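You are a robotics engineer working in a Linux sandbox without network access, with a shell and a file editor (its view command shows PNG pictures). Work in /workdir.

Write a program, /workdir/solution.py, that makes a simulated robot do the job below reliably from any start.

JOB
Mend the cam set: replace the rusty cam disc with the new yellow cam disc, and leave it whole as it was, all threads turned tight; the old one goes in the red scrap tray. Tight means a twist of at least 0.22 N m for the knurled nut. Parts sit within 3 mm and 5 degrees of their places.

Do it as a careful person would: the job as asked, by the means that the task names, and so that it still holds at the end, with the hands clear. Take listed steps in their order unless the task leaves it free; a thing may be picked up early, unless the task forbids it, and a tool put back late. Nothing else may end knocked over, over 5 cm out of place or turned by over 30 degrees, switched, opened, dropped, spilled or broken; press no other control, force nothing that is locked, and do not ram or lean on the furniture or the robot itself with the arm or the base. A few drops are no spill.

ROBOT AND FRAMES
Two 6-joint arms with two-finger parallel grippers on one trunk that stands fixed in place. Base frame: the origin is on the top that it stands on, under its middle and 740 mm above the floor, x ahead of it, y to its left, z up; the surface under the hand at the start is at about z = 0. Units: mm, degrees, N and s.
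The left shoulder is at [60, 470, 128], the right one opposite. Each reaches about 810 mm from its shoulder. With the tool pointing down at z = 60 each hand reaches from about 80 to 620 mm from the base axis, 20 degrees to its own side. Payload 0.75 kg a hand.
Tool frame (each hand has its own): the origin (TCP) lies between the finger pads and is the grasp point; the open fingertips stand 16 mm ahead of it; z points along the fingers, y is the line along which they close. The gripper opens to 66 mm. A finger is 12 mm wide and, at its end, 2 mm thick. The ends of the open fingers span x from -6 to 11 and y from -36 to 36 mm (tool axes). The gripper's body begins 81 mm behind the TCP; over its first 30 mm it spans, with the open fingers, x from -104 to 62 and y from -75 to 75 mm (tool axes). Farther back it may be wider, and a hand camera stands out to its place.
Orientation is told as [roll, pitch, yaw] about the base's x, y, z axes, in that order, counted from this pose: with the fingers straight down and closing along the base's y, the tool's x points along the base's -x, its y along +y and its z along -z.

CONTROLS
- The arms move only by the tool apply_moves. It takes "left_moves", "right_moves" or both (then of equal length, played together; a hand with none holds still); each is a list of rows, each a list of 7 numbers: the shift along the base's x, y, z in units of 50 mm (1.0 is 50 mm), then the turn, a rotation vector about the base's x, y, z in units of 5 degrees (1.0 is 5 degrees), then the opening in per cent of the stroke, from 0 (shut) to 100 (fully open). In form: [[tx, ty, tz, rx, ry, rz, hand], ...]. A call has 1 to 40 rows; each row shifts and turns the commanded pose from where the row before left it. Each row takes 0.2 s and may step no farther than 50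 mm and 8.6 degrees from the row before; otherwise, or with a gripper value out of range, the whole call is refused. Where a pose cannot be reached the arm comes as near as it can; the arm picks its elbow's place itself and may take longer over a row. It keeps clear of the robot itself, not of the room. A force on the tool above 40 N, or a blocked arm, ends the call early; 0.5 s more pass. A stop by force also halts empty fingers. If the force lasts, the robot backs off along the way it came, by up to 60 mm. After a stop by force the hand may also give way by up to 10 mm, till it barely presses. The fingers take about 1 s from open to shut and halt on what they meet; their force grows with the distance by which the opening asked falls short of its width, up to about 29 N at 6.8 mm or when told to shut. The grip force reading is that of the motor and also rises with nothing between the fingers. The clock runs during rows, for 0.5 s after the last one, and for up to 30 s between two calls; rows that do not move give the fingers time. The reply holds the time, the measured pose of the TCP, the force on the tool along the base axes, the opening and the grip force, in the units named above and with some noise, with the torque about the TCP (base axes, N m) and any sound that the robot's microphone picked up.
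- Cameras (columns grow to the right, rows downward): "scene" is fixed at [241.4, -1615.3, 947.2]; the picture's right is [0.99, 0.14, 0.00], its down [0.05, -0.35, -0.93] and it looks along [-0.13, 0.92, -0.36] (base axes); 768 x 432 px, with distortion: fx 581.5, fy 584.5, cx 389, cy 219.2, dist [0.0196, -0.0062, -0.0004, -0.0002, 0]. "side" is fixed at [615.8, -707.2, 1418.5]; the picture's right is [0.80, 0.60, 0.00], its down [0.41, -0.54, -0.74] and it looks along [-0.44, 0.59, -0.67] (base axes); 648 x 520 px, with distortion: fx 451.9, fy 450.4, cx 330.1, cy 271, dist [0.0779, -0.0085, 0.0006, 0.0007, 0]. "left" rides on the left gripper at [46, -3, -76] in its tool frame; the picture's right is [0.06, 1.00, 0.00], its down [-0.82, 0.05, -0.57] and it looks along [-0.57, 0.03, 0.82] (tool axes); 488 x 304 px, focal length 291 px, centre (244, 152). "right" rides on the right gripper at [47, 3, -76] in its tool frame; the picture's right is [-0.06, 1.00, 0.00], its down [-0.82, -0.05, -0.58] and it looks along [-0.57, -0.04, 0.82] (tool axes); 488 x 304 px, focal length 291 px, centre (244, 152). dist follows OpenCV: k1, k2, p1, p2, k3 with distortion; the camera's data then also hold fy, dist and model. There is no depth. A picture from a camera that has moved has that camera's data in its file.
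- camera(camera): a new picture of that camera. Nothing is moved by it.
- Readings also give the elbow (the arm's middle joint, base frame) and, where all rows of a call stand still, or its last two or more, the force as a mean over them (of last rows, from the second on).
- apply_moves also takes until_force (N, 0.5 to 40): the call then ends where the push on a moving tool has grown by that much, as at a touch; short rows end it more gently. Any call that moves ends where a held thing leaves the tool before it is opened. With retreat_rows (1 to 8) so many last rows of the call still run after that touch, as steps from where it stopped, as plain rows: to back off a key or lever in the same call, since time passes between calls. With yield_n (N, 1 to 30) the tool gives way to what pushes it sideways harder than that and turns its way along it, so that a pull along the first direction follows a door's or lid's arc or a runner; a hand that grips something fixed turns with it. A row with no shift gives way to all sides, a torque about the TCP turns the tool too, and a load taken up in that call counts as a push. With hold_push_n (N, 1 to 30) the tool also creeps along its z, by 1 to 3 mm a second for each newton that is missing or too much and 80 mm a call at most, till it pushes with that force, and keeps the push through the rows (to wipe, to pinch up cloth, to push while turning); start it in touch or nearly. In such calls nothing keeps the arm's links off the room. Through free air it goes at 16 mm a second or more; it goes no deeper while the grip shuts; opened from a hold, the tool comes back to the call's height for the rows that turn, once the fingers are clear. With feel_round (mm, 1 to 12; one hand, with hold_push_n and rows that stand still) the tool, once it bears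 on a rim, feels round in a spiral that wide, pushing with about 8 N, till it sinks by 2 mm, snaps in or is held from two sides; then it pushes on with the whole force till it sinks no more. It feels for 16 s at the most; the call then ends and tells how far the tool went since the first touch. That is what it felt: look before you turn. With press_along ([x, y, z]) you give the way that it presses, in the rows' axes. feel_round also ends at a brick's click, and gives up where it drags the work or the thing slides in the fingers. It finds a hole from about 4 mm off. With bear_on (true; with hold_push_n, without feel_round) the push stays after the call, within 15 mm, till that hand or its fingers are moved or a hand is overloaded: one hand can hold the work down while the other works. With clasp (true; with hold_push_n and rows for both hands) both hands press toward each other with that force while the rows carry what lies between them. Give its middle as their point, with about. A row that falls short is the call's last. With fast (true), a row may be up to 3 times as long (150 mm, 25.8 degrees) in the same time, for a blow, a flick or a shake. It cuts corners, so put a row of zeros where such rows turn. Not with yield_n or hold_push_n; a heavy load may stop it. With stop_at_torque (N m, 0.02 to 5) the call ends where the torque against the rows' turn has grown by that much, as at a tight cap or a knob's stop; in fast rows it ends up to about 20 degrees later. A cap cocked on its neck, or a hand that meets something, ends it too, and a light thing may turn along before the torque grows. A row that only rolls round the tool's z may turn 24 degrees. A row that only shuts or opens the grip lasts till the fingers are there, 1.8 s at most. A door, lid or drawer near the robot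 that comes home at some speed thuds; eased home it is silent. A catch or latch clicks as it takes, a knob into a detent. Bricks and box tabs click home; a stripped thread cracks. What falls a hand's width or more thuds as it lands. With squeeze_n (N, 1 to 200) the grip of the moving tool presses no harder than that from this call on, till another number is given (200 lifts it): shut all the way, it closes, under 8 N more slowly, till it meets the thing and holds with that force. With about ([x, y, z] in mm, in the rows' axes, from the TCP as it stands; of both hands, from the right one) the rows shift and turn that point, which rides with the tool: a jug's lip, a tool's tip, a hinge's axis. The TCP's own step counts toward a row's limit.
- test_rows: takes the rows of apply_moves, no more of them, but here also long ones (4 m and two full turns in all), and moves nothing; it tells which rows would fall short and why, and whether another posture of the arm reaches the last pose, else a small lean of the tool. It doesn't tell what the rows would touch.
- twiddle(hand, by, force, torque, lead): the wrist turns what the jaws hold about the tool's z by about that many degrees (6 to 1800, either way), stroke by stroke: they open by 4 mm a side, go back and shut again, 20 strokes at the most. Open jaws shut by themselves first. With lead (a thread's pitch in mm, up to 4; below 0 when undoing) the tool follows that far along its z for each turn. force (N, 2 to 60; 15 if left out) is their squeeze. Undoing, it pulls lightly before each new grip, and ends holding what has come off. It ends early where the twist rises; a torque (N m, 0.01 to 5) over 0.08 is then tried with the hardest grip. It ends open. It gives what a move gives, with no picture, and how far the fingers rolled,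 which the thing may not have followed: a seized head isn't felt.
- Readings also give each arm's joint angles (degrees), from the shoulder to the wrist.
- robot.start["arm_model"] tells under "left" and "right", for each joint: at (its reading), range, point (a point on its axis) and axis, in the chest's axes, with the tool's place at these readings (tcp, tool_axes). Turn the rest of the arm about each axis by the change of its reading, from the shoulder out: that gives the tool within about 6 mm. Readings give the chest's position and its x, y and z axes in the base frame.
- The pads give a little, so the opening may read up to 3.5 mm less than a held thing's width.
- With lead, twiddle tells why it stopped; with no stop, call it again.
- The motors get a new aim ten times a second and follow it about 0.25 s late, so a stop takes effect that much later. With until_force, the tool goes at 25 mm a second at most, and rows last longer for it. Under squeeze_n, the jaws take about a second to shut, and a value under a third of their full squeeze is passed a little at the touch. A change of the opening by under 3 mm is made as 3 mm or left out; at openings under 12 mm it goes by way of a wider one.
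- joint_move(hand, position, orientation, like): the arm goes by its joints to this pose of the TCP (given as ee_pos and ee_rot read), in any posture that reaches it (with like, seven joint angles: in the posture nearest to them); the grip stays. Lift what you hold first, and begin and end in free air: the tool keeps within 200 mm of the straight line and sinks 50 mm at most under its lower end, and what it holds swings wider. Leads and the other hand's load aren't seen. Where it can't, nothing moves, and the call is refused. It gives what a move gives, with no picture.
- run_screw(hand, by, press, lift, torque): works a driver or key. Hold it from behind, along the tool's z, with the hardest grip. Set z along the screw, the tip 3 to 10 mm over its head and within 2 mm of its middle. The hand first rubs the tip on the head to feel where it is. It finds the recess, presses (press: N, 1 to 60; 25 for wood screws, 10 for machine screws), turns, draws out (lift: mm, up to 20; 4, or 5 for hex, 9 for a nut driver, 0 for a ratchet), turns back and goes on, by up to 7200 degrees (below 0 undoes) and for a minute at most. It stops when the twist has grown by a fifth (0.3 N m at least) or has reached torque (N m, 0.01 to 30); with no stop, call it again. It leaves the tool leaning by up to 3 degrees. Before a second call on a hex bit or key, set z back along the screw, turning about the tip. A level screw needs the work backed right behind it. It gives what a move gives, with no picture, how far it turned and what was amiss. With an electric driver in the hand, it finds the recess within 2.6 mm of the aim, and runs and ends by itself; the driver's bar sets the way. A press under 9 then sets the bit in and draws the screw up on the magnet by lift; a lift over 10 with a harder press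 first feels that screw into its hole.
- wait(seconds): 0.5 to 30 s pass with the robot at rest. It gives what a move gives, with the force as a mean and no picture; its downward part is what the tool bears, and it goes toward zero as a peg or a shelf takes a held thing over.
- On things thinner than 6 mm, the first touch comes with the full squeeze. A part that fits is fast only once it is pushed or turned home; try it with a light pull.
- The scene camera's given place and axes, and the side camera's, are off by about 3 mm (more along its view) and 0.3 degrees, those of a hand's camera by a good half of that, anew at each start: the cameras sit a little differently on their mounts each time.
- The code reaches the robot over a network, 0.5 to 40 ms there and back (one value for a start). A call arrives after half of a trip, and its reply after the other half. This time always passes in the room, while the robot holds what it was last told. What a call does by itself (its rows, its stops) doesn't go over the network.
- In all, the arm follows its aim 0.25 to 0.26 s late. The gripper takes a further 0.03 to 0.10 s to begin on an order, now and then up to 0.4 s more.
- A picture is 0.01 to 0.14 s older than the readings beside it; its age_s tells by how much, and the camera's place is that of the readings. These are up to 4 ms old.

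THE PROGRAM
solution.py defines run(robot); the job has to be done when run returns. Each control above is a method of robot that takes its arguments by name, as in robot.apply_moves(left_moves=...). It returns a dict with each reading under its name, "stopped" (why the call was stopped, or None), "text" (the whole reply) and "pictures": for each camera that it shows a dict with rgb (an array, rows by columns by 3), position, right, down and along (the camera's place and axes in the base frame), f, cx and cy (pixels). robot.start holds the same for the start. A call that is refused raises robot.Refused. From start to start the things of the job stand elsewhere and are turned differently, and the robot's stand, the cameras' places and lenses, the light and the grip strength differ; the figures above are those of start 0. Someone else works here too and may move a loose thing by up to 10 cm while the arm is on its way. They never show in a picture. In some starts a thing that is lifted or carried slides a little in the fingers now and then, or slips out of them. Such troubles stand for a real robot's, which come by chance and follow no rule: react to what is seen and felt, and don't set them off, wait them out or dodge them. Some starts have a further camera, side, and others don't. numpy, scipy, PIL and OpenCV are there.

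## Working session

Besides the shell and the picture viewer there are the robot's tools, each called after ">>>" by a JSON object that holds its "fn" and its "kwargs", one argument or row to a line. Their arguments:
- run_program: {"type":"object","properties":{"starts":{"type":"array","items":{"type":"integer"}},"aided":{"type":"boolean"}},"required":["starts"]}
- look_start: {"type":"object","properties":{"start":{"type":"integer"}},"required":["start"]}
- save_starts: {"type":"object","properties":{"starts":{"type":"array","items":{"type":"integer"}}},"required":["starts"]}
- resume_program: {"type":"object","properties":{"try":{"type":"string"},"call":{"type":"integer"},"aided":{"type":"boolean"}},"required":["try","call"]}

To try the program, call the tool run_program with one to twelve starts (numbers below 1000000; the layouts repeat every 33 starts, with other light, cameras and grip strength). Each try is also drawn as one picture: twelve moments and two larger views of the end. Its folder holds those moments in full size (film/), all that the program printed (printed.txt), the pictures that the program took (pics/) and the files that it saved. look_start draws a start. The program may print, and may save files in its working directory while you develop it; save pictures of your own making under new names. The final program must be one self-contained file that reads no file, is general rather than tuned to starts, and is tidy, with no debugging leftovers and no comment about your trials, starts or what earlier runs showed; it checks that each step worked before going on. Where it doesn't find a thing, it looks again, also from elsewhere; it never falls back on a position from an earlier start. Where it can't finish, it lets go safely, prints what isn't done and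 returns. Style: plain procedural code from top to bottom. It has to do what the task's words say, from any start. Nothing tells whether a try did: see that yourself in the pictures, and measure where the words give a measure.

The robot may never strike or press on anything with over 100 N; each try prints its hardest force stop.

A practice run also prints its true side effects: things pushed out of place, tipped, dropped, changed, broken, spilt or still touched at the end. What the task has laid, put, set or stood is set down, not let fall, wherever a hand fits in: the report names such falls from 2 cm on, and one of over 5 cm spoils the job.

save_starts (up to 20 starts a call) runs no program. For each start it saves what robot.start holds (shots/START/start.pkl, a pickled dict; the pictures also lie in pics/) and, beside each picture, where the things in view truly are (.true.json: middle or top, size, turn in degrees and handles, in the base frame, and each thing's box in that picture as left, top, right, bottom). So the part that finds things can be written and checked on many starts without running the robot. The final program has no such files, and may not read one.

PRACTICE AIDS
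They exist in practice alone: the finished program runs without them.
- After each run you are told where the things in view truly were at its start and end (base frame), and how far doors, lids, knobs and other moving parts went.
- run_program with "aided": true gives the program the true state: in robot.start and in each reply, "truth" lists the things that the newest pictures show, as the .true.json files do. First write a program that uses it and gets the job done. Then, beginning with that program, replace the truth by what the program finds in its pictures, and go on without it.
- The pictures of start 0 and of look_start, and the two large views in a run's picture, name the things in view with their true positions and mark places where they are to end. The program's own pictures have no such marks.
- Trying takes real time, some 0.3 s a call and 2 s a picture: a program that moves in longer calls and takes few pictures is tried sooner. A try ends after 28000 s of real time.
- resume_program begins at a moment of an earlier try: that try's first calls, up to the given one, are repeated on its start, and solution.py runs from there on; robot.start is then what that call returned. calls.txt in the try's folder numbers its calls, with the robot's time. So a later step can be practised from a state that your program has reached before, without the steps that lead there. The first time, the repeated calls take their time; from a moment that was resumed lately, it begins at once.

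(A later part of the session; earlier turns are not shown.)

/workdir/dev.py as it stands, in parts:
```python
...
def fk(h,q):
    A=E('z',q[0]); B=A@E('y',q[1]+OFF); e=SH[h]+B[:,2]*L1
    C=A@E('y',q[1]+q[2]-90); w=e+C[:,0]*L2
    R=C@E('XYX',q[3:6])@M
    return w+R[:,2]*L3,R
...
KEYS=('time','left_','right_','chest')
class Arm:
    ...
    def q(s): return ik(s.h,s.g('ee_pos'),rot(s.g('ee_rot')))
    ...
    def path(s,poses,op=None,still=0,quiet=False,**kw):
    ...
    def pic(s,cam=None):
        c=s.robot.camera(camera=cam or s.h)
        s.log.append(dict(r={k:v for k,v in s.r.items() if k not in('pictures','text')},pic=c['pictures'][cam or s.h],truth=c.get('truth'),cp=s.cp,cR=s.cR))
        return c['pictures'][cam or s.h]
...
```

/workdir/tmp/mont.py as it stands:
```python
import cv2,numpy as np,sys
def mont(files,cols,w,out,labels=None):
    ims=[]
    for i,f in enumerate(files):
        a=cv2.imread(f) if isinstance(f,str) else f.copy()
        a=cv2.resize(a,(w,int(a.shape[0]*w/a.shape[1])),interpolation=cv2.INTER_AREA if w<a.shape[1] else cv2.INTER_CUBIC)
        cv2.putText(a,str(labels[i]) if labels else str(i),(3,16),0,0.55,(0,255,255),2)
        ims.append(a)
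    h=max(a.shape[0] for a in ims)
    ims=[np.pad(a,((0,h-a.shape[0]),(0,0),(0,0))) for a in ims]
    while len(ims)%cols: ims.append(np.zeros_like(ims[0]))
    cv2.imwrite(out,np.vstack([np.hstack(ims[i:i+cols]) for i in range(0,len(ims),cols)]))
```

```bash
cd /workdir; cat > tmp/fr.py <<'E'
import sys; sys.path.insert(0,'/workdir')
from dev import *
np.set_printoptions(precision=2,suppress=True,linewidth=200)
def jac(q):
    p0,R0_=fk('right',q); J=np.zeros((6,6))
    for j in range(6):
        d=q.copy(); d[j]+=0.01; p,R=fk('right',d)
        J[:3,j]=(p-p0)/np.radians(0.01)/1000; J[3:,j]=Rot.from_matrix(R@R0_.T).as_rotvec()/np.radians(0.01)
    return J
for s in (0,):
    H=pickle.load(open(f'runs/005_start{s}/hist.pkl','rb'))
    for h in H[:12]+H[20:45]+H[91:115:2]:
        r=h['r']; tau=jac(h['q']).T@np.r_[r['right_contact_force'],r['right_moment']]
        x=[l for l in r['text'].split('\n') if not l.startswith(KEYS) and 'joints allow' not in l]
        print(r['time'],h['q']-h['qc'],tau,np.array(r['right_ee_pos'])-fk('right',h['qc'])[0],x)
E
python3 tmp/fr.py
```

```text
2.4 [-0.62 -0.29  0.68 -0.02  0.21  0.08] [-0.17  0.23  1.53 -0.13  0.87  0.07] [ 1.6 -4.5 -2.1] []
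6.1 [-1.02 -0.17  0.11  0.89  0.57 -0.42] [-0.33  0.02  0.7   0.06  0.44  0.04] [ 1.8 -4.3  0. ] []
9.2 [-0.26  0.56 -0.09  0.82  0.69 -0.35] [ 0.28 -0.25 -1.81  0.14 -1.01  0.04] [-1.9 -1.  -2.7] []
13.5 [ 0.25 -0.39  1.01 -0.11 -0.61 -0.47] [ 0.36  0.19  1.54  0.09  0.74 -0.03] [-1.9 -1.5 -2.5] []
16.5 [-0.43  0.25  0.43  0.07 -0.08 -0.25] [-0.19 -0.27 -2.02 -0.14 -1.11 -0.09] [ 1.4 -2.4 -3.6] []
20.4 [ 0.24 -0.21  0.58 -0.69  0.08 -0.3 ] [ 0.26  0.39  1.46 -0.29  0.65 -0.08] [-1.  -3.  -2.1] []
23.3 [-0.05  0.42  0.11 -0.41  0.39  0.04] [-0.09 -0.15 -1.33 -0.07 -0.77 -0.05] [ 0.9 -2.2 -2.9] []
26.2 [ 0.53  0.82 -0.18 -1.09  0.74  0.07] [ 0.17  0.79  0.17 -0.07 -0.42 -0.08] [-0.7 -1.4 -5.2] []
28.8 [-0.15  0.17 -0.41 -0.64  0.77  0.11] [-0.4  -0.27 -0.49 -0.2  -0.14 -0.05] [ 2.5 -1.8  1.1] []
32.5 [ 0.15 -0.4   1.17 -0.14 -0.16  0.38] [0.15 0.42 1.67 0.23 0.91 0.07] [-2.5 -4.6 -3.6] []
33.6 [ 0.27 -0.46  1.   -0.17 -0.03  0.21] [0.54 0.45 1.75 0.32 0.87 0.05] [-3.1 -3.9 -2.3] []
34.8 [-0.21  0.44  0.18 -0.13  0.2  -0.28] [ 0.12 -0.06 -1.59  0.   -0.98 -0.06] [ 1.  -1.9 -3.5] []
44.9 [-0.4  -0.26 -0.11 -0.12  0.18 -0.37] [-0.07 -0.76 -0.98 -0.12 -0.16 -0.05] [ 2.5 -1.3  2.1] []
46.1 [-0.41  0.42  0.54 -0.11  0.06 -0.39] [-0.    0.58  0.93 -0.04  0.2  -0.01] [ 1.5 -3.5 -5.2] []
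49.0 [ 0.61 -0.15 -0.03 -0.83  0.2   0.25] [ 0.27 -0.68 -0.42  0.1   0.21 -0.11] [-1.27 -0.65  0.43] []
53.9 [-0.36 -0.46  1.29  0.3  -0.6   0.39] [-0.18  0.25  1.84  0.01  1.22  0.09] [ 0.1  -3.19 -2.76] []
59.1 [ 0.8   0.25  0.03 -0.89  0.17  0.04] [-0.02  0.   -1.22  0.1  -0.67 -0.08] [-1.24 -0.06 -1.92] []
63.2 [-0.3  -0.74  2.01 -0.01 -0.76  0.38] [-0.22  0.52  1.94 -0.08  1.17  0.06] [ 0.68 -5.66 -4.4 ] []
66.9 [ 0.09 -0.03  0.54  0.4  -0.39  0.13] [ 0.23  0.2  -1.27  0.23 -1.02  0.1 ] [-2.02 -0.33 -2.64] []
71.3 [-0.4  -0.87  2.43  0.77 -1.04  0.44] [-0.4   0.96  2.2  -0.03  1.63  0.05] [ 0.1  -3.43 -4.56] []
75.2 [ 0.25  0.49  0.47  0.39 -0.19  0.07] [ 0.29  0.11 -1.5   0.22 -1.01  0.08] [-3.13  0.16 -5.26] []
77.3 [-0.64  0.81  0.71  0.83  0.41 -0.11] [-0.36  0.7   0.42 -0.05 -0.19  0.09] [-0.03 -3.4  -8.56] []
80.9 [ 0.43  0.24  0.64 -0.19 -0.42 -0.32] [-0.17 -0.11 -1.51 -0.15 -0.96 -0.07] [-2.07 -0.05 -4.6 ] []
83.2 [ 0.83 -0.66  1.23 -0.71 -0.58  0.05] [ 0.22  0.25  0.95 -0.09  0.4  -0.05] [-4.73 -1.82 -2.82] []
84.9 [-0.14  0.72  0.24 -0.34 -0.08 -0.26] [-0.46 -0.01 -1.67 -0.16 -1.04 -0.08] [ 1.82 -0.85 -5.35] []
87.0 [ 0.17 -0.43  1.15 -0.38 -0.09  0.66] [-0.41  0.51  1.77 -0.11  0.95  0.09] [-1.23 -4.68 -3.44] []
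89.8 [-0.19 -0.11  0.68  0.29 -0.08 -0.35] [ 0.23 -0.39 -1.5   0.14 -0.67  0.08] [-1.4  -2.74 -2.65] []
92.1 [ 0.29  0.16  1.42 -0.08 -0.51 -0.36] [ 0.29  0.68  0.78  0.11 -0.04 -0.09] [-2.92 -2.28 -8.15] []
97.3 [-0.43 -0.02  0.99  0.77 -0.03  0.12] [-0.16  0.45  2.12  0.12  1.57  0.13] [-0.3  -3.62 -5.13] []
99.0 [-0.34  0.96  0.15  0.62 -0.05 -0.94] [ 0.25 -0.09 -1.77 -0.06 -1.29 -0.05] [ 0.42  0.85 -7.46] []
102.7 [-0.21 -0.01  0.7   0.18 -0.18 -1.15] [ 0.25 -0.28 -1.73  0.02 -0.95 -0.09] [-1.  -2.6 -3.5] []
104.8 [-0.14 -0.79  0.65  0.47 -0.28 -0.09] [ 0.2  -0.83 -0.65  0.23  0.09  0.1 ] [-1.7 -1.6  1.5] []
106.8 [-0.47 -0.95  2.05  0.32 -0.86 -0.63] [-0.26  0.26  1.8  -0.08  1.   -0.  ] [-1.7 -8.4 -2.9] []
109.1 [-0.5  -0.9   2.7   0.21 -1.39 -0.58] [-0.31  0.42  1.94 -0.11  1.27 -0.04] [ 0.3 -9.1 -5.7] []
113.4 [-0.34 -0.07  1.17  0.51 -0.79 -0.74] [ 0.25  0.15 -1.26  0.21 -0.8   0.05] [-3.3 -3.5 -4.6] []
116.4 [-0.35 -0.93  2.09  0.22 -1.07 -0.42] [ 0.12  0.23  1.54  0.02  0.85 -0.06] [-1.9 -7.  -4.6] []
117.1 [-0.25 -0.84  1.96  0.11 -1.03 -0.09] [-0.03  0.25  1.2  -0.02  0.63 -0.05] [-1.88 -6.46 -4.5 ] []
151.5 [-0.52 -0.8   1.53  0.12 -0.53 -0.26] [-0.27  0.18  1.37 -0.11  0.79  0.01] [-0.2 -6.7 -2.6] []
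152.9 [-0.5  -0.73  1.31  0.11 -0.98 -0.24] [-0.19 -0.55 -0.51  0.01 -0.    0.08] [ 0.92 -4.25 -1.92] []
154.3 [-0.51 -0.72  1.22  0.15 -0.6  -0.26] [-0.41 -0.3  -0.65 -0.18 -0.19  0.04] [ 0.45 -4.99 -1.56] []
155.8 [-0.56 -0.79  1.49  0.15 -1.21 -0.41] [-0.12 -0.37 -0.61 -0.02 -0.16  0.08] [ 0.99 -4.52 -2.51] []
157.2 [-0.5  -0.71  1.82  0.07 -0.71 -0.33] [-0.44  0.25  1.03 -0.2   0.48  0.06] [-0.65 -7.59 -4.56] []
158.7 [-0.51 -0.75  2.08  0.06 -0.64 -0.34] [0.4  0.69 1.68 0.27 0.79 0.07] [-1.28 -9.05 -5.62] []
160.1 [-0.52 -0.62  1.69  0.12 -0.77 -0.37] [ 0.06  0.27  0.78 -0.    0.49 -0.03] [-0.2 -6.7 -4.5] []
161.5 [-0.49 -0.65  1.62  0.11 -0.47 -0.33] [-0.19  0.45  1.74 -0.12  0.89 -0.06] [-0.62 -7.24 -3.99] []
162.9 [-0.55 -0.49  1.53  0.19 -0.66 -0.41] [ 0.17  0.11  1.51  0.03  0.93 -0.04] [-0.03 -6.26 -4.6 ] []
164.4 [-0.56 -0.52  1.65  0.18 -0.44 -0.42] [-0.22  0.38  0.89 -0.18  0.42 -0.06] [-0.54 -7.47 -5.02] []
165.8 [-0.51 -0.56  1.34  0.08 -0.49 -0.23] [-0.39  0.42  0.88 -0.21  0.3  -0.03] [ 0.27 -5.96 -3.2 ] []
167.4 [-0.43 -0.54  0.92  0.08 -0.48 -0.15] [-0.38 -0.55 -0.88 -0.15 -0.34  0.  ] [ 0.78 -3.84 -1.19] []
```

```bash
cd /workdir; cat > spk.py <<'E'
import numpy as np, cv2
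def table_mask(rgb):
    g=cv2.GaussianBlur(rgb.astype(np.float32),(0,0),1.5)+2
    r,gr,b=g[...,0],g[...,1],g[...,2]
    m=((gr+b)/2>1.18*r)&(np.abs(np.log(b/gr))<0.22)&(gr>45)
    return m
def specks(rgb):
    m=table_mask(rgb).astype(np.uint8)
    m=cv2.morphologyEx(m,cv2.MORPH_OPEN,np.ones((5,5),np.uint8))
    n,lab,st,_=cv2.connectedComponentsWithStats(1-m)
    m[np.isin(lab,np.nonzero(st[:,4]<150)[0])]=1
    ok=cv2.erode(m,np.ones((13,13),np.uint8),borderValue=0)>0
    L=np.log(rgb[...,1].astype(np.float32)+rgb[...,2]+10)
    d=cv2.GaussianBlur(L,(0,0),4.0)-cv2.GaussianBlur(L,(0,0),1.4)
    sd=1.48*np.median(np.abs(d[ok])) if ok.any() else 1
    pk=(d==cv2.dilate(d,np.ones((9,9),np.uint8)))&ok&(d>4.5*sd)
    out=[]
    for v,u in zip(*np.nonzero(pk)):
        w=np.maximum(d[v-5:v+6,u-5:u+6]-0.35*d[v,u],0)
        yy,xx=np.mgrid[-5:6,-5:6]
        out.append((u+(w*xx).sum()/w.sum(),v+(w*yy).sum()/w.sum(),d[v,u]/sd))
    return np.array(out).reshape(-1,3),d,ok
E
python3 -c "
import sys; sys.path.insert(0,'tmp')
from mont import *; from spk import *; import pickle
ims=[]
for s,ks in ((0,(2,8,38)),(3,(0,5,39)),(6,(3,25,30))):
    L=pickle.load(open(f'runs/005_start{s}/log.pkl','rb'))
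    print([len(specks(l['pic']['rgb'])[0]) for l in L])
    for k in ks:
        rgb=L[k]['pic']['rgb']; P,d,ok=specks(rgb); im=rgb[...,::-1].copy()
        for u,v,w in P: cv2.circle(im,(int(u+.5),int(v+.5)),7,(0,255,255),1)
        ims.append(im)
mont(ims,3,560,'tmp/a.png')
"
```

```text
[46, 28, 53, 49, 46, 22, 46, 31, 43, 45, 52, 46, 47, 44, 49, 49, 50, 47, 47, 43, 49, 27, 41, 27, 43, 32, 30, 48, 32, 36, 28, 24, 41, 47, 40, 30, 36, 33, 28, 20, 26]
[46, 38, 54, 48, 54, 32, 47, 42, 46, 49, 50, 46, 47, 49, 47, 45, 51, 45, 49, 51, 43, 35, 51, 35, 39, 43, 36, 51, 38, 47, 33, 35, 48, 49, 41, 39, 38, 34, 40, 19, 27]
[51, 40, 50, 49, 48, 39, 51, 39, 48, 46, 51, 54, 50, 46, 47, 54, 51, 48, 52, 49, 50, 35, 42, 30, 49, 44, 38, 55, 41, 46, 36, 31, 52, 48, 52, 42, 45, 38, 33, 21, 40]
```

View /workdir/tmp/a.png

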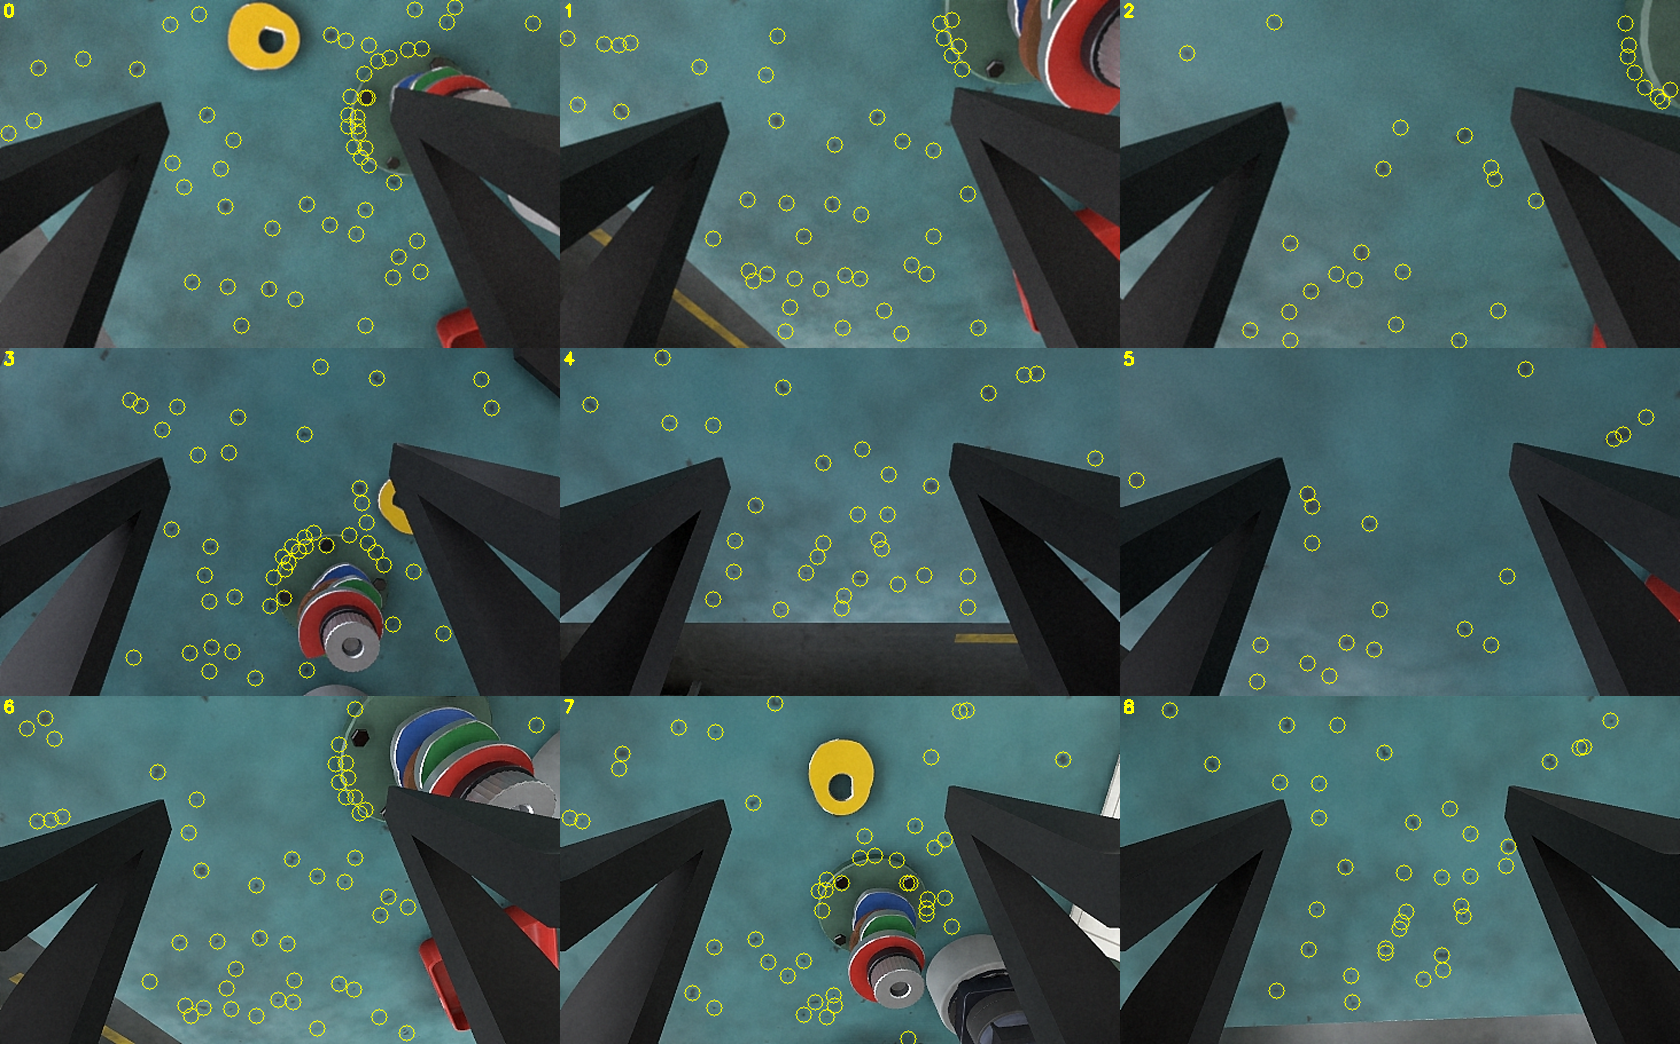

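```bash
cd /workdir; python3 - <<'E'
import re
s=open('spk.py').read()
s=s.replace("        w=np.maximum(","""        hxx=d[v,u+2]+d[v,u-2]-2*d[v,u]; hyy=d[v+2,u]+d[v-2,u]-2*d[v,u]; hxy=(d[v+2,u+2]+d[v-2,u-2]-d[v+2,u-2]-d[v-2,u+2])/4
        if hxx*hyy-hxy*hxy<0.17*(hxx+hyy)**2: continue
        w=np.maximum(""")
open('spk.py','w').write(s)
E
cat > tmp/ba.py <<'E'
import sys; sys.path.insert(0,'/workdir')
from dev import *; from spk import *
from scipy.optimize import least_squares
from scipy.spatial import cKDTree
import scipy.sparse as sp
np.set_printoptions(precision=2,suppress=True,linewidth=200)
F,CX,CY=291.,243.5,151.5
def cam(pic):
    R=np.array([pic['right'],pic['down'],pic['along']]).T; u,_,v=np.linalg.svd(R); return np.array(pic['position']),u@v
def pert(c,x): return c[0]+x[:3],Rot.from_rotvec(np.radians(x[3:6])).as_matrix()@c[1]
def proj(c,X): Y=(X-c[0])@c[1]; return np.c_[CX+F*Y[:,0]/Y[:,2],CY+F*Y[:,1]/Y[:,2]]
def back(c,uv,z=0):
    d=np.c_[(uv[:,0]-CX)/F,(uv[:,1]-CY)/F,np.ones(len(uv))]@c[1].T; return c[0]+d*((z-c[0][2])/d[:,2])[:,None]
def match(c,uv,LM,x0,rng):
    tree=cKDTree(LM[:,:2]); best=(0,None,None)
    X=back(pert(c,x0),uv); 
    cand=[(i,j) for i,js in enumerate(tree.query_ball_point(X[:,:2],35)) for j in js]
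    if len(cand)<4: return best
    sh=np.array([LM[j,:2]-X[i,:2] for i,j in cand]); sc=np.exp(-((sh[:,None]-sh[None])**2).sum(-1)/(2*3**2)).sum(1)
    for k in np.argsort(-sc)[:12]:
        x=x0.copy(); near=np.nonzero(np.linalg.norm(sh-sh[k],axis=1)<4)[0]; I=np.array([cand[n][0] for n in near]); J=np.array([cand[n][1] for n in near])
        for gate in (6,4,2.5,2,1.5):
            if len(I)<3: break
            x=least_squares(lambda x:np.r_[(proj(pert(c,x),LM[J])-uv[I]).ravel()/0.7,(x-x0)/[5,5,5,2,2,2]],x,loss='soft_l1').x
            d,j=cKDTree(proj(pert(c,x),LM)).query(uv); I=np.nonzero(d<gate)[0]; J=j[I]
        if len(I)>best[0]: best=(len(I),x,(I,J))
    return best
def ba(C,xs,LM,obs):
    n=len(C); K,I,UV=obs
    def f(v):
        X=np.c_[v[6*n:].reshape(-1,2),np.zeros(len(LM))]; x=v[:6*n].reshape(n,6)
        Rm=Rot.from_rotvec(np.radians(x[:,3:])).as_matrix()@np.array([c[1] for c in C]); P=x[:,:3]+np.array([c[0] for c in C])
        Y=np.einsum('ni,nij->nj',X[I]-P[K],Rm[K]); e=(np.c_[CX+F*Y[:,0]/Y[:,2],CY+F*Y[:,1]/Y[:,2]]-UV)/0.4
        e=e/(1+(e**2).sum(1,keepdims=True)/4)**.25
        return np.r_[e.ravel(),(x/[8,8,8,3,3,3]).ravel()]
    v=np.r_[xs.ravel(),LM[:,:2].ravel()]
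    for it in range(8):
        r=f(v); m=len(K); rows=[];cols=[];vals=[]
        for j in range(8):
            d=v.copy()
            if j<6: d[j:6*n:6]+=1e-4; c=np.r_[np.repeat(6*K+j,2),np.repeat(6*np.arange(n)+j,6)]; g=(f(d)-r)/1e-4
            else: d[6*n+j-6::2]+=1e-4; c=np.repeat(6*n+2*I+j-6,2); g=((f(d)-r)/1e-4)[:2*m]
            rows.append(np.arange(len(g))); cols.append(c); vals.append(g)
        J=sp.csr_matrix((np.concatenate(vals),(np.concatenate(rows),np.concatenate(cols))),shape=(len(r),len(v)))
        v=v-sp.linalg.spsolve((J.T@J+1e-6*sp.eye(len(v))).tocsc(),J.T@r)
    return v[:6*n].reshape(n,6),np.c_[v[6*n:].reshape(-1,2),np.zeros(len(LM))],f(v)[:2*len(K)].reshape(-1,2)*0.4
def solve(L,order):
    C=[];xs=[];K=[];I=[];UV=[];LM=np.zeros((0,3));used=[]
    todo=list(order)
    for rep in range(2):
      for k in list(todo):
        c=cam(L[k]['pic']); uv=specks(L[k]['pic']['rgb'])[0][:,:2]; uv=uv[np.linalg.norm(back(c,uv)-c[0],axis=1)<520]
        if not C: x=np.zeros(6); ids=-np.ones(len(uv),int)
        else:
            near=np.argmin([np.linalg.norm(cc[1]-c[1])+np.linalg.norm(cc[0]-c[0])/200 for cc in C])
            n,x,m=match(c,uv,LM,xs[near],None)
            if n<7: continue
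            ids=-np.ones(len(uv),int); ids[m[0]]=m[1]
        X=back(pert(c,x),uv)
        for i in range(len(uv)):
            if ids[i]<0:
                if len(LM) and np.linalg.norm(LM-X[i],axis=1).min()<4: continue
                LM=np.vstack([LM,X[i]]); ids[i]=len(LM)-1
            K.append(len(C)); I.append(ids[i]); UV.append(uv[i])
        C.append(c); xs.append(x); used.append(k); todo.remove(k)
        x_,LM,e=ba(C,np.array(xs),LM,(np.array(K),np.array(I),np.array(UV))); xs=list(x_)
    K=np.array(K);I=np.array(I); cnt=np.bincount(I)[I]>2
    return {k:dict(c=pert(c,x),x=x,n=int(((K==i)&cnt).sum()),e=np.sqrt((e[(K==i)&cnt]**2).mean())) for i,(k,c,x) in enumerate(zip(used,C,xs))},LM
if __name__=='__main__':
  for s in (0,3,6):
    L=pickle.load(open(f'runs/005_start{s}/log.pkl','rb'))
    S,LM=solve(L,list(range(8,21))+[3,2,4,5,6,7,1,0]+list(range(21,41)))
    pickle.dump((S,LM),open(f'tmp/ba{s}.pkl','wb'))
    print(s,len(S),len(LM))
    if s==0:
      for k in sorted(S): print(k,S[k]['n'],round(S[k]['e'],2),S[k]['x'],L[k]['r']['right_joint angles'])
E
time python3 tmp/ba.py 2>&1 | grep -v Warn
```

```text
0 41 180
0 30 0.21 [-1.31  2.52  1.45  0.44 -1.14  0.77] [77.3, 2.5, 0.0, 92.0, -18.9, 101.5, -53.3]
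1 15 0.15 [-1.95  1.04  1.54  0.73 -2.14  0.42] [66.3, -3.9, 0.0, 108.3, 0.8, 76.9, -63.8]
2 34 0.14 [ 0.08 -0.37 -1.44  1.19 -1.21 -0.05] [65.5, 9.7, 0.0, 83.1, 2.2, 112.1, 5.1]
3 36 0.15 [-0.71  0.88 -0.61  0.76 -2.02  0.44] [66.2, -4.2, 0.0, 108.8, 0.0, 76.1, 6.3]
4 30 0.23 [-0.77 -1.08 -1.85  1.09 -2.06 -0.61] [54.7, 1.8, 0.0, 93.4, 19.8, 99.9, 55.0]
5 21 0.13 [ 0.5   0.12 -0.13  0.77 -1.78  0.42] [66.5, -4.1, 0.0, 108.5, -0.4, 76.5, 66.6]
6 32 0.23 [-0.7  -1.98  0.07  0.72 -2.67 -0.74] [52.4, -10.3, 0.0, 107.2, 23.9, 80.0, 98.2]
7 16 0.14 [-0.04 -1.39  1.07  0.98 -1.82  0.46] [66.4, -4.3, 0.0, 108.0, -0.6, 76.9, 116.6]
8 37 0.21 [-0.19  0.69 -0.85  0.77 -2.07  0.42] [65.8, -2.5, 0.0, 106.8, -0.1, 76.3, 6.0]
9 24 0.17 [ 0.11  0.01 -0.62  0.66 -2.05  0.45] [63.7, -1.4, 0.0, 105.3, -0.1, 76.6, 3.6]
10 38 0.21 [ 0.06  0.4  -0.64  0.77 -1.98  0.45] [65.5, -1.7, 0.0, 105.9, -0.1, 76.7, 5.4]
11 32 0.18 [-0.39  1.51 -0.64  0.75 -1.95  0.42] [67.8, -2.8, 0.0, 107.1, -0.1, 76.5, 7.7]
12 37 0.24 [-0.51  0.75 -0.62  0.75 -2.03  0.4 ] [66.0, -2.7, 0.0, 106.8, -0.1, 76.6, 6.0]
13 34 0.14 [-0.24  1.25 -0.59  0.72 -2.13  0.4 ] [66.4, -0.1, 0.0, 103.7, -0.1, 76.9, 6.5]
14 38 0.22 [ 0.23  0.59 -0.33  0.74 -1.92  0.45] [66.0, -1.6, 0.0, 105.7, -0.1, 76.8, 5.9]
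15 35 0.19 [-0.33  0.3  -0.79  0.74 -2.01  0.45] [64.9, -4.2, 0.0, 108.6, -0.1, 76.3, 4.9]
16 34 0.22 [ 0.03  0.24 -0.65  0.75 -2.05  0.44] [65.3, -2.4, 0.0, 106.6, -0.1, 76.3, 5.3]
17 34 0.19 [-0.07  0.58 -0.64  0.73 -2.06  0.39] [65.3, -2.4, 0.0, 104.5, -0.1, 79.2, 5.3]
18 37 0.23 [ 0.04  0.91 -0.39  0.71 -2.04  0.39] [65.3, -2.4, 0.0, 105.7, -0.1, 76.7, 5.3]
19 33 0.2 [-0.37  0.77 -0.44  0.68 -2.07  0.42] [65.3, -1.7, 0.0, 107.7, -0.1, 73.8, 5.3]
20 36 0.18 [ 0.1   0.46 -0.56  0.7  -1.98  0.43] [65.3, -1.7, 0.0, 106.2, -0.1, 76.5, 5.3]
21 24 0.18 [ 0.18 -3.29 -1.69  0.7  -2.07 -0.03] [51.7, -1.0, 0.0, 107.2, 13.2, 82.7, 56.3]
22 27 0.15 [ 2.67 -0.76 -0.73  0.8  -1.48  0.04] [62.3, 21.5, 0.0, 68.1, -1.5, 109.3, -5.3]
23 20 0.16 [-0.6  -5.62 -0.12  0.33 -1.98 -0.18] [41.5, -10.4, 0.0, 106.6, 11.3, 92.4, 56.2]
24 36 0.18 [ 3.09  4.32 -1.64  1.1  -1.65 -0.04] [73.3, 19.0, 0.0, 73.2, 3.7, 95.9, 26.8]
25 21 0.14 [-3.39  1.57  0.04  0.95 -1.44  0.44] [71.7, -11.2, 0.0, 109.7, -3.3, 93.4, -17.5]
26 20 0.15 [ 4.25  5.58  0.14  0.75 -1.42  0.  ] [75.4, 33.3, 0.0, 44.6, -5.0, 114.4, -25.3]
27 32 0.21 [-0.03 -0.77 -0.9   0.78 -1.66  0.57] [64.4, 5.3, 0.0, 98.3, -4.6, 86.5, -27.5]
28 18 0.13 [-0.8   2.61  1.34  0.76 -1.75  0.44] [72.1, 1.4, 0.0, 93.3, -5.2, 91.1, -57.3]
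29 29 0.13 [-0.1  -1.15 -0.85  0.8  -1.88  0.21] [60.7, -0.9, 0.0, 99.4, 2.6, 89.4, 20.4]
30 27 0.19 [ 0.23 -4.22 -1.17  0.58 -2.04 -0.22] [47.6, -0.4, 0.0, 99.2, 12.1, 92.0, 49.7]
31 21 0.2 [ 1.46 -2.57  0.24  0.46 -1.87 -0.01] [52.8, -4.3, 0.0, 99.5, 5.4, 89.3, 57.6]
32 32 0.17 [ 0.03  1.97 -0.18  0.97 -1.84  0.23] [71.2, -4.2, 0.0, 99.9, 0.3, 85.8, 37.8]
33 36 0.21 [-2.37 -0.82 -0.67  0.78 -1.91  0.51] [63.0, -7.3, 0.0, 113.0, -0.8, 80.7, -10.6]
34 31 0.17 [-0.57 -2.11  0.04  0.6  -2.    0.25] [57.4, -8.6, 0.0, 103.7, 0.5, 88.1, 18.0]
35 18 0.16 [ 3.51  4.07  1.46  0.51 -1.73  0.44] [73.1, 24.2, 0.0, 66.7, -7.9, 95.1, -60.2]
36 21 0.22 [ 0.37  3.33  1.68  0.65 -1.8   0.43] [72.9, 8.8, 0.0, 82.4, -7.3, 94.7, -60.0]
37 21 0.18 [-1.02 -2.41 -1.47  0.62 -2.09  0.83] [57.7, 0.0, 0.0, 121.5, 0.4, 58.1, -12.3]
38 16 0.32 [ 1.26 -0.57 -1.95  0.71 -2.04  0.78] [63.6, 12.4, 0.0, 107.9, 0.3, 60.0, -6.5]
39 11 0.2 [ 5.27  1.32 -2.23  0.94 -1.89  0.51] [68.8, 28.4, 0.0, 83.1, 0.2, 69.0, -1.3]
40 20 0.2 [-3.87 -5.33 -1.32  0.21 -2.16  0.93] [44.7, -6.8, 0.0, 133.2, 0.5, 54.0, -25.7]
3 41 207
6 41 208
real	0m19.870s
user	0m19.607s
sys	0m0.314s
```

```bash
cd /workdir; cat > tmp/fit.py <<'E'
import sys; sys.path.insert(0,'/workdir'); sys.path.insert(0,'/workdir/tmp')
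from ba import *
def axes(h,q):
    A=E('z',q[0]); B=A@E('y',q[1]+OFF); e=SH[h]+B[:,2]*L1
    C=A@E('y',q[1]+q[2]-90); w=e+C[:,0]*L2; D=C@E('x',q[3]); R=C@E('XYX',q[3:6])@M
    return np.array([SH[h],SH[h],e,w,w,w]),np.array([[0,0,1],A[:,1],A[:,1],C[:,0],D[:,1],R[:,2]]),w+R[:,2]*L3,R
def design(h,q,c,terms):
    P,A,p,R=axes(h,q); cols=[]
    tw=lambda a,o: np.r_[np.cross(a,c[0]-o)*np.pi/180,a]
    masses=[(0.8,(P[1]+P[2])/2,1),(0.8,(P[2]+P[3])/2,2),(0.9,P[3]+R[:,2]*80-R[:,0]*10,5)]
    tau=[sum(m*9.81e-3*np.cross(x-P[j],[0,0,-1])@A[j] for m,x,k in masses if k>=j) for j in range(6)]
    for j in range(6): cols.append((f'o{j}',tw(A[j],P[j]),3))
    if 'g' in terms:
        for j in (1,2,3,4): cols.append((f'g{j}',tw(A[j],P[j])*tau[j],[0,.5,.5,2,2][j]))
    for j in range(3): cols.append((f'ct{j}',np.r_[R[:,j],0,0,0],2))
    for j in range(3): cols.append((f'cr{j}',np.r_[0,0,0,R[:,j]],.3))
    if 's' in terms:
        for j in range(6): cols.append((f's{j}',tw(A[j],P[j])*(q[j]-[60,0,95,0,90,0][j])/57.3,1))
    if 'b' in terms:
        for j in range(2): cols.append((f'b{j}',tw(np.eye(3)[j],SH[h]),1))
        cols.append(('bz',np.r_[0,0,1,0,0,0],2))
    if 'l' in terms:
        cols.append(('l1',np.r_[(P[2]-P[1])/L1,0,0,0],2)); cols.append(('l2',np.r_[A[3],0,0,0],2))
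    cols+= [('X',np.r_[1,0,0,0,0,0],30),('Y',np.r_[0,1,0,0,0,0],30),('W',tw(np.eye(3)[2],np.array([190,-170,0])),.01),('S',np.r_[(c[0]-[190,-170,0])/100,0,0,0],5)]
    return cols
for s in (0,3,6):
    L=pickle.load(open(f'runs/005_start{s}/log.pkl','rb')); S,LM=pickle.load(open(f'tmp/ba{s}.pkl','rb'))
    r=L[0]['r']; c=cam(L[0]['pic']); R=rot(r['right_ee_rot']); print('mount',R.T@(c[0]-r['right_ee_pos']),(R.T@c[1]).T.round(3).tolist())
    for terms in ('','g','gs','gb','gl','gsbl'):
        A=[];y=[]
        for k in sorted(S):
            r=L[k]['r']; q=ik('right',r['right_ee_pos'],rot(r['right_ee_rot'])); cols=design('right',q,cam(L[k]['pic']),terms)
            A.append(np.array([c[1] for c in cols]).T); y.append(S[k]['x'])
        A=np.array(A);y=np.array(y); w=1/np.array([.3,.3,.3,.08,.08,.08]); pr=np.array([c[2] for c in cols])
        x=np.linalg.lstsq(np.vstack([(A*w[:,None]).reshape(-1,len(pr)),np.diag(1/pr)]),np.r_[(y*w).ravel(),0*pr],rcond=None)[0]
        e=y-A@x
        print(s,terms,e.std(0),' '.join(f'{c[0]}={v:.2f}' for c,v in zip(cols,x)) if terms in('g','gsbl') else '')
E
python3 tmp/fit.py
```

```text
mount [ 45.83   3.09 -75.31] [[-0.061, 0.998, -0.001], [-0.816, -0.05, -0.576], [-0.575, -0.034, 0.818]]
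0  [0.35 0.37 0.31 0.09 0.07 0.04] 
0 g [0.35 0.37 0.31 0.08 0.06 0.04] o0=-2.03 o1=0.09 o2=0.09 o3=-1.51 o4=-2.21 o5=-2.07 g1=0.01 g2=0.11 g3=-0.04 g4=-0.50 ct0=-1.96 ct1=0.39 ct2=0.49 cr0=0.09 cr1=0.13 cr2=-0.04 X=-15.80 Y=2.67 W=-0.00 S=2.04
0 gs [0.34 0.35 0.3  0.07 0.06 0.04] 
0 gb [0.36 0.34 0.26 0.08 0.06 0.03] 
0 gl [0.35 0.36 0.31 0.08 0.06 0.04] 
0 gsbl [0.35 0.34 0.24 0.07 0.06 0.03] o0=-2.00 o1=0.36 o2=1.03 o3=-1.33 o4=-2.41 o5=-2.09 g1=-0.01 g2=-0.05 g3=0.62 g4=0.03 ct0=-2.39 ct1=0.33 ct2=1.36 cr0=0.09 cr1=0.09 cr2=-0.05 s0=-0.18 s1=-0.21 s2=-0.36 s3=0.16 s4=-0.02 s5=0.00 b0=0.20 b1=-0.29 bz=1.23 l1=-0.49 l2=0.07 X=-14.87 Y=2.98 W=-0.00 S=2.49
mount [ 46.12   3.14 -75.29] [[-0.061, 0.998, 0.002], [-0.818, -0.049, -0.574], [-0.573, -0.036, 0.819]]
3  [0.32 0.35 0.32 0.09 0.06 0.05] 
3 g [0.31 0.36 0.29 0.08 0.07 0.06] o0=-0.42 o1=0.19 o2=-0.20 o3=-2.02 o4=0.69 o5=-0.14 g1=0.00 g2=-0.11 g3=0.62 g4=0.52 ct0=-0.13 ct1=0.26 ct2=3.23 cr0=0.04 cr1=0.07 cr2=-0.01 X=-5.97 Y=2.31 W=-0.00 S=0.56
3 gs [0.32 0.34 0.29 0.07 0.07 0.06] 
3 gb [0.31 0.34 0.23 0.06 0.06 0.04] 
3 gl [0.31 0.34 0.28 0.07 0.07 0.05] 
3 gsbl [0.31 0.33 0.23 0.06 0.06 0.04] o0=-0.46 o1=-0.02 o2=-0.19 o3=-2.28 o4=0.54 o5=-0.13 g1=0.03 g2=-0.11 g3=0.22 g4=0.66 ct0=-0.31 ct1=0.24 ct2=3.41 cr0=0.05 cr1=0.10 cr2=-0.01 s0=-0.01 s1=-0.34 s2=-0.22 s3=-0.10 s4=-0.02 s5=-0.01 b0=-0.10 b1=0.35 bz=-0.03 l1=-0.29 l2=-0.84 X=-7.13 Y=3.04 W=-0.00 S=1.03
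mount [ 45.88   2.98 -75.14] [[-0.059, 0.998, -0.001], [-0.817, -0.049, -0.575], [-0.574, -0.033, 0.818]]
6  [0.35 0.33 0.32 0.11 0.06 0.06] 
6 g [0.34 0.34 0.27 0.09 0.07 0.06] o0=-0.52 o1=0.08 o2=-0.80 o3=4.16 o4=-0.36 o5=-1.46 g1=0.01 g2=0.21 g3=-0.50 g4=-0.20 ct0=-0.32 ct1=0.59 ct2=-1.80 cr0=-0.09 cr1=0.11 cr2=-0.02 X=4.21 Y=-3.88 W=-0.00 S=-0.58
6 gs [0.34 0.32 0.29 0.08 0.07 0.06] 
6 gb [0.25 0.26 0.24 0.05 0.06 0.03] 
6 gl [0.34 0.33 0.27 0.09 0.07 0.06] 
6 gsbl [0.24 0.25 0.24 0.05 0.06 0.02] o0=-0.46 o1=0.94 o2=-0.14 o3=4.58 o4=-0.49 o5=-1.47 g1=-0.07 g2=0.13 g3=0.70 g4=0.24 ct0=-0.59 ct1=0.54 ct2=-0.60 cr0=-0.10 cr1=0.03 cr2=-0.02 s0=-0.08 s1=0.48 s2=0.01 s3=0.23 s4=0.10 s5=-0.03 b0=0.39 b1=-0.65 bz=2.55 l1=-0.63 l2=0.05 X=6.57 Y=-3.62 W=-0.00 S=-0.56
```

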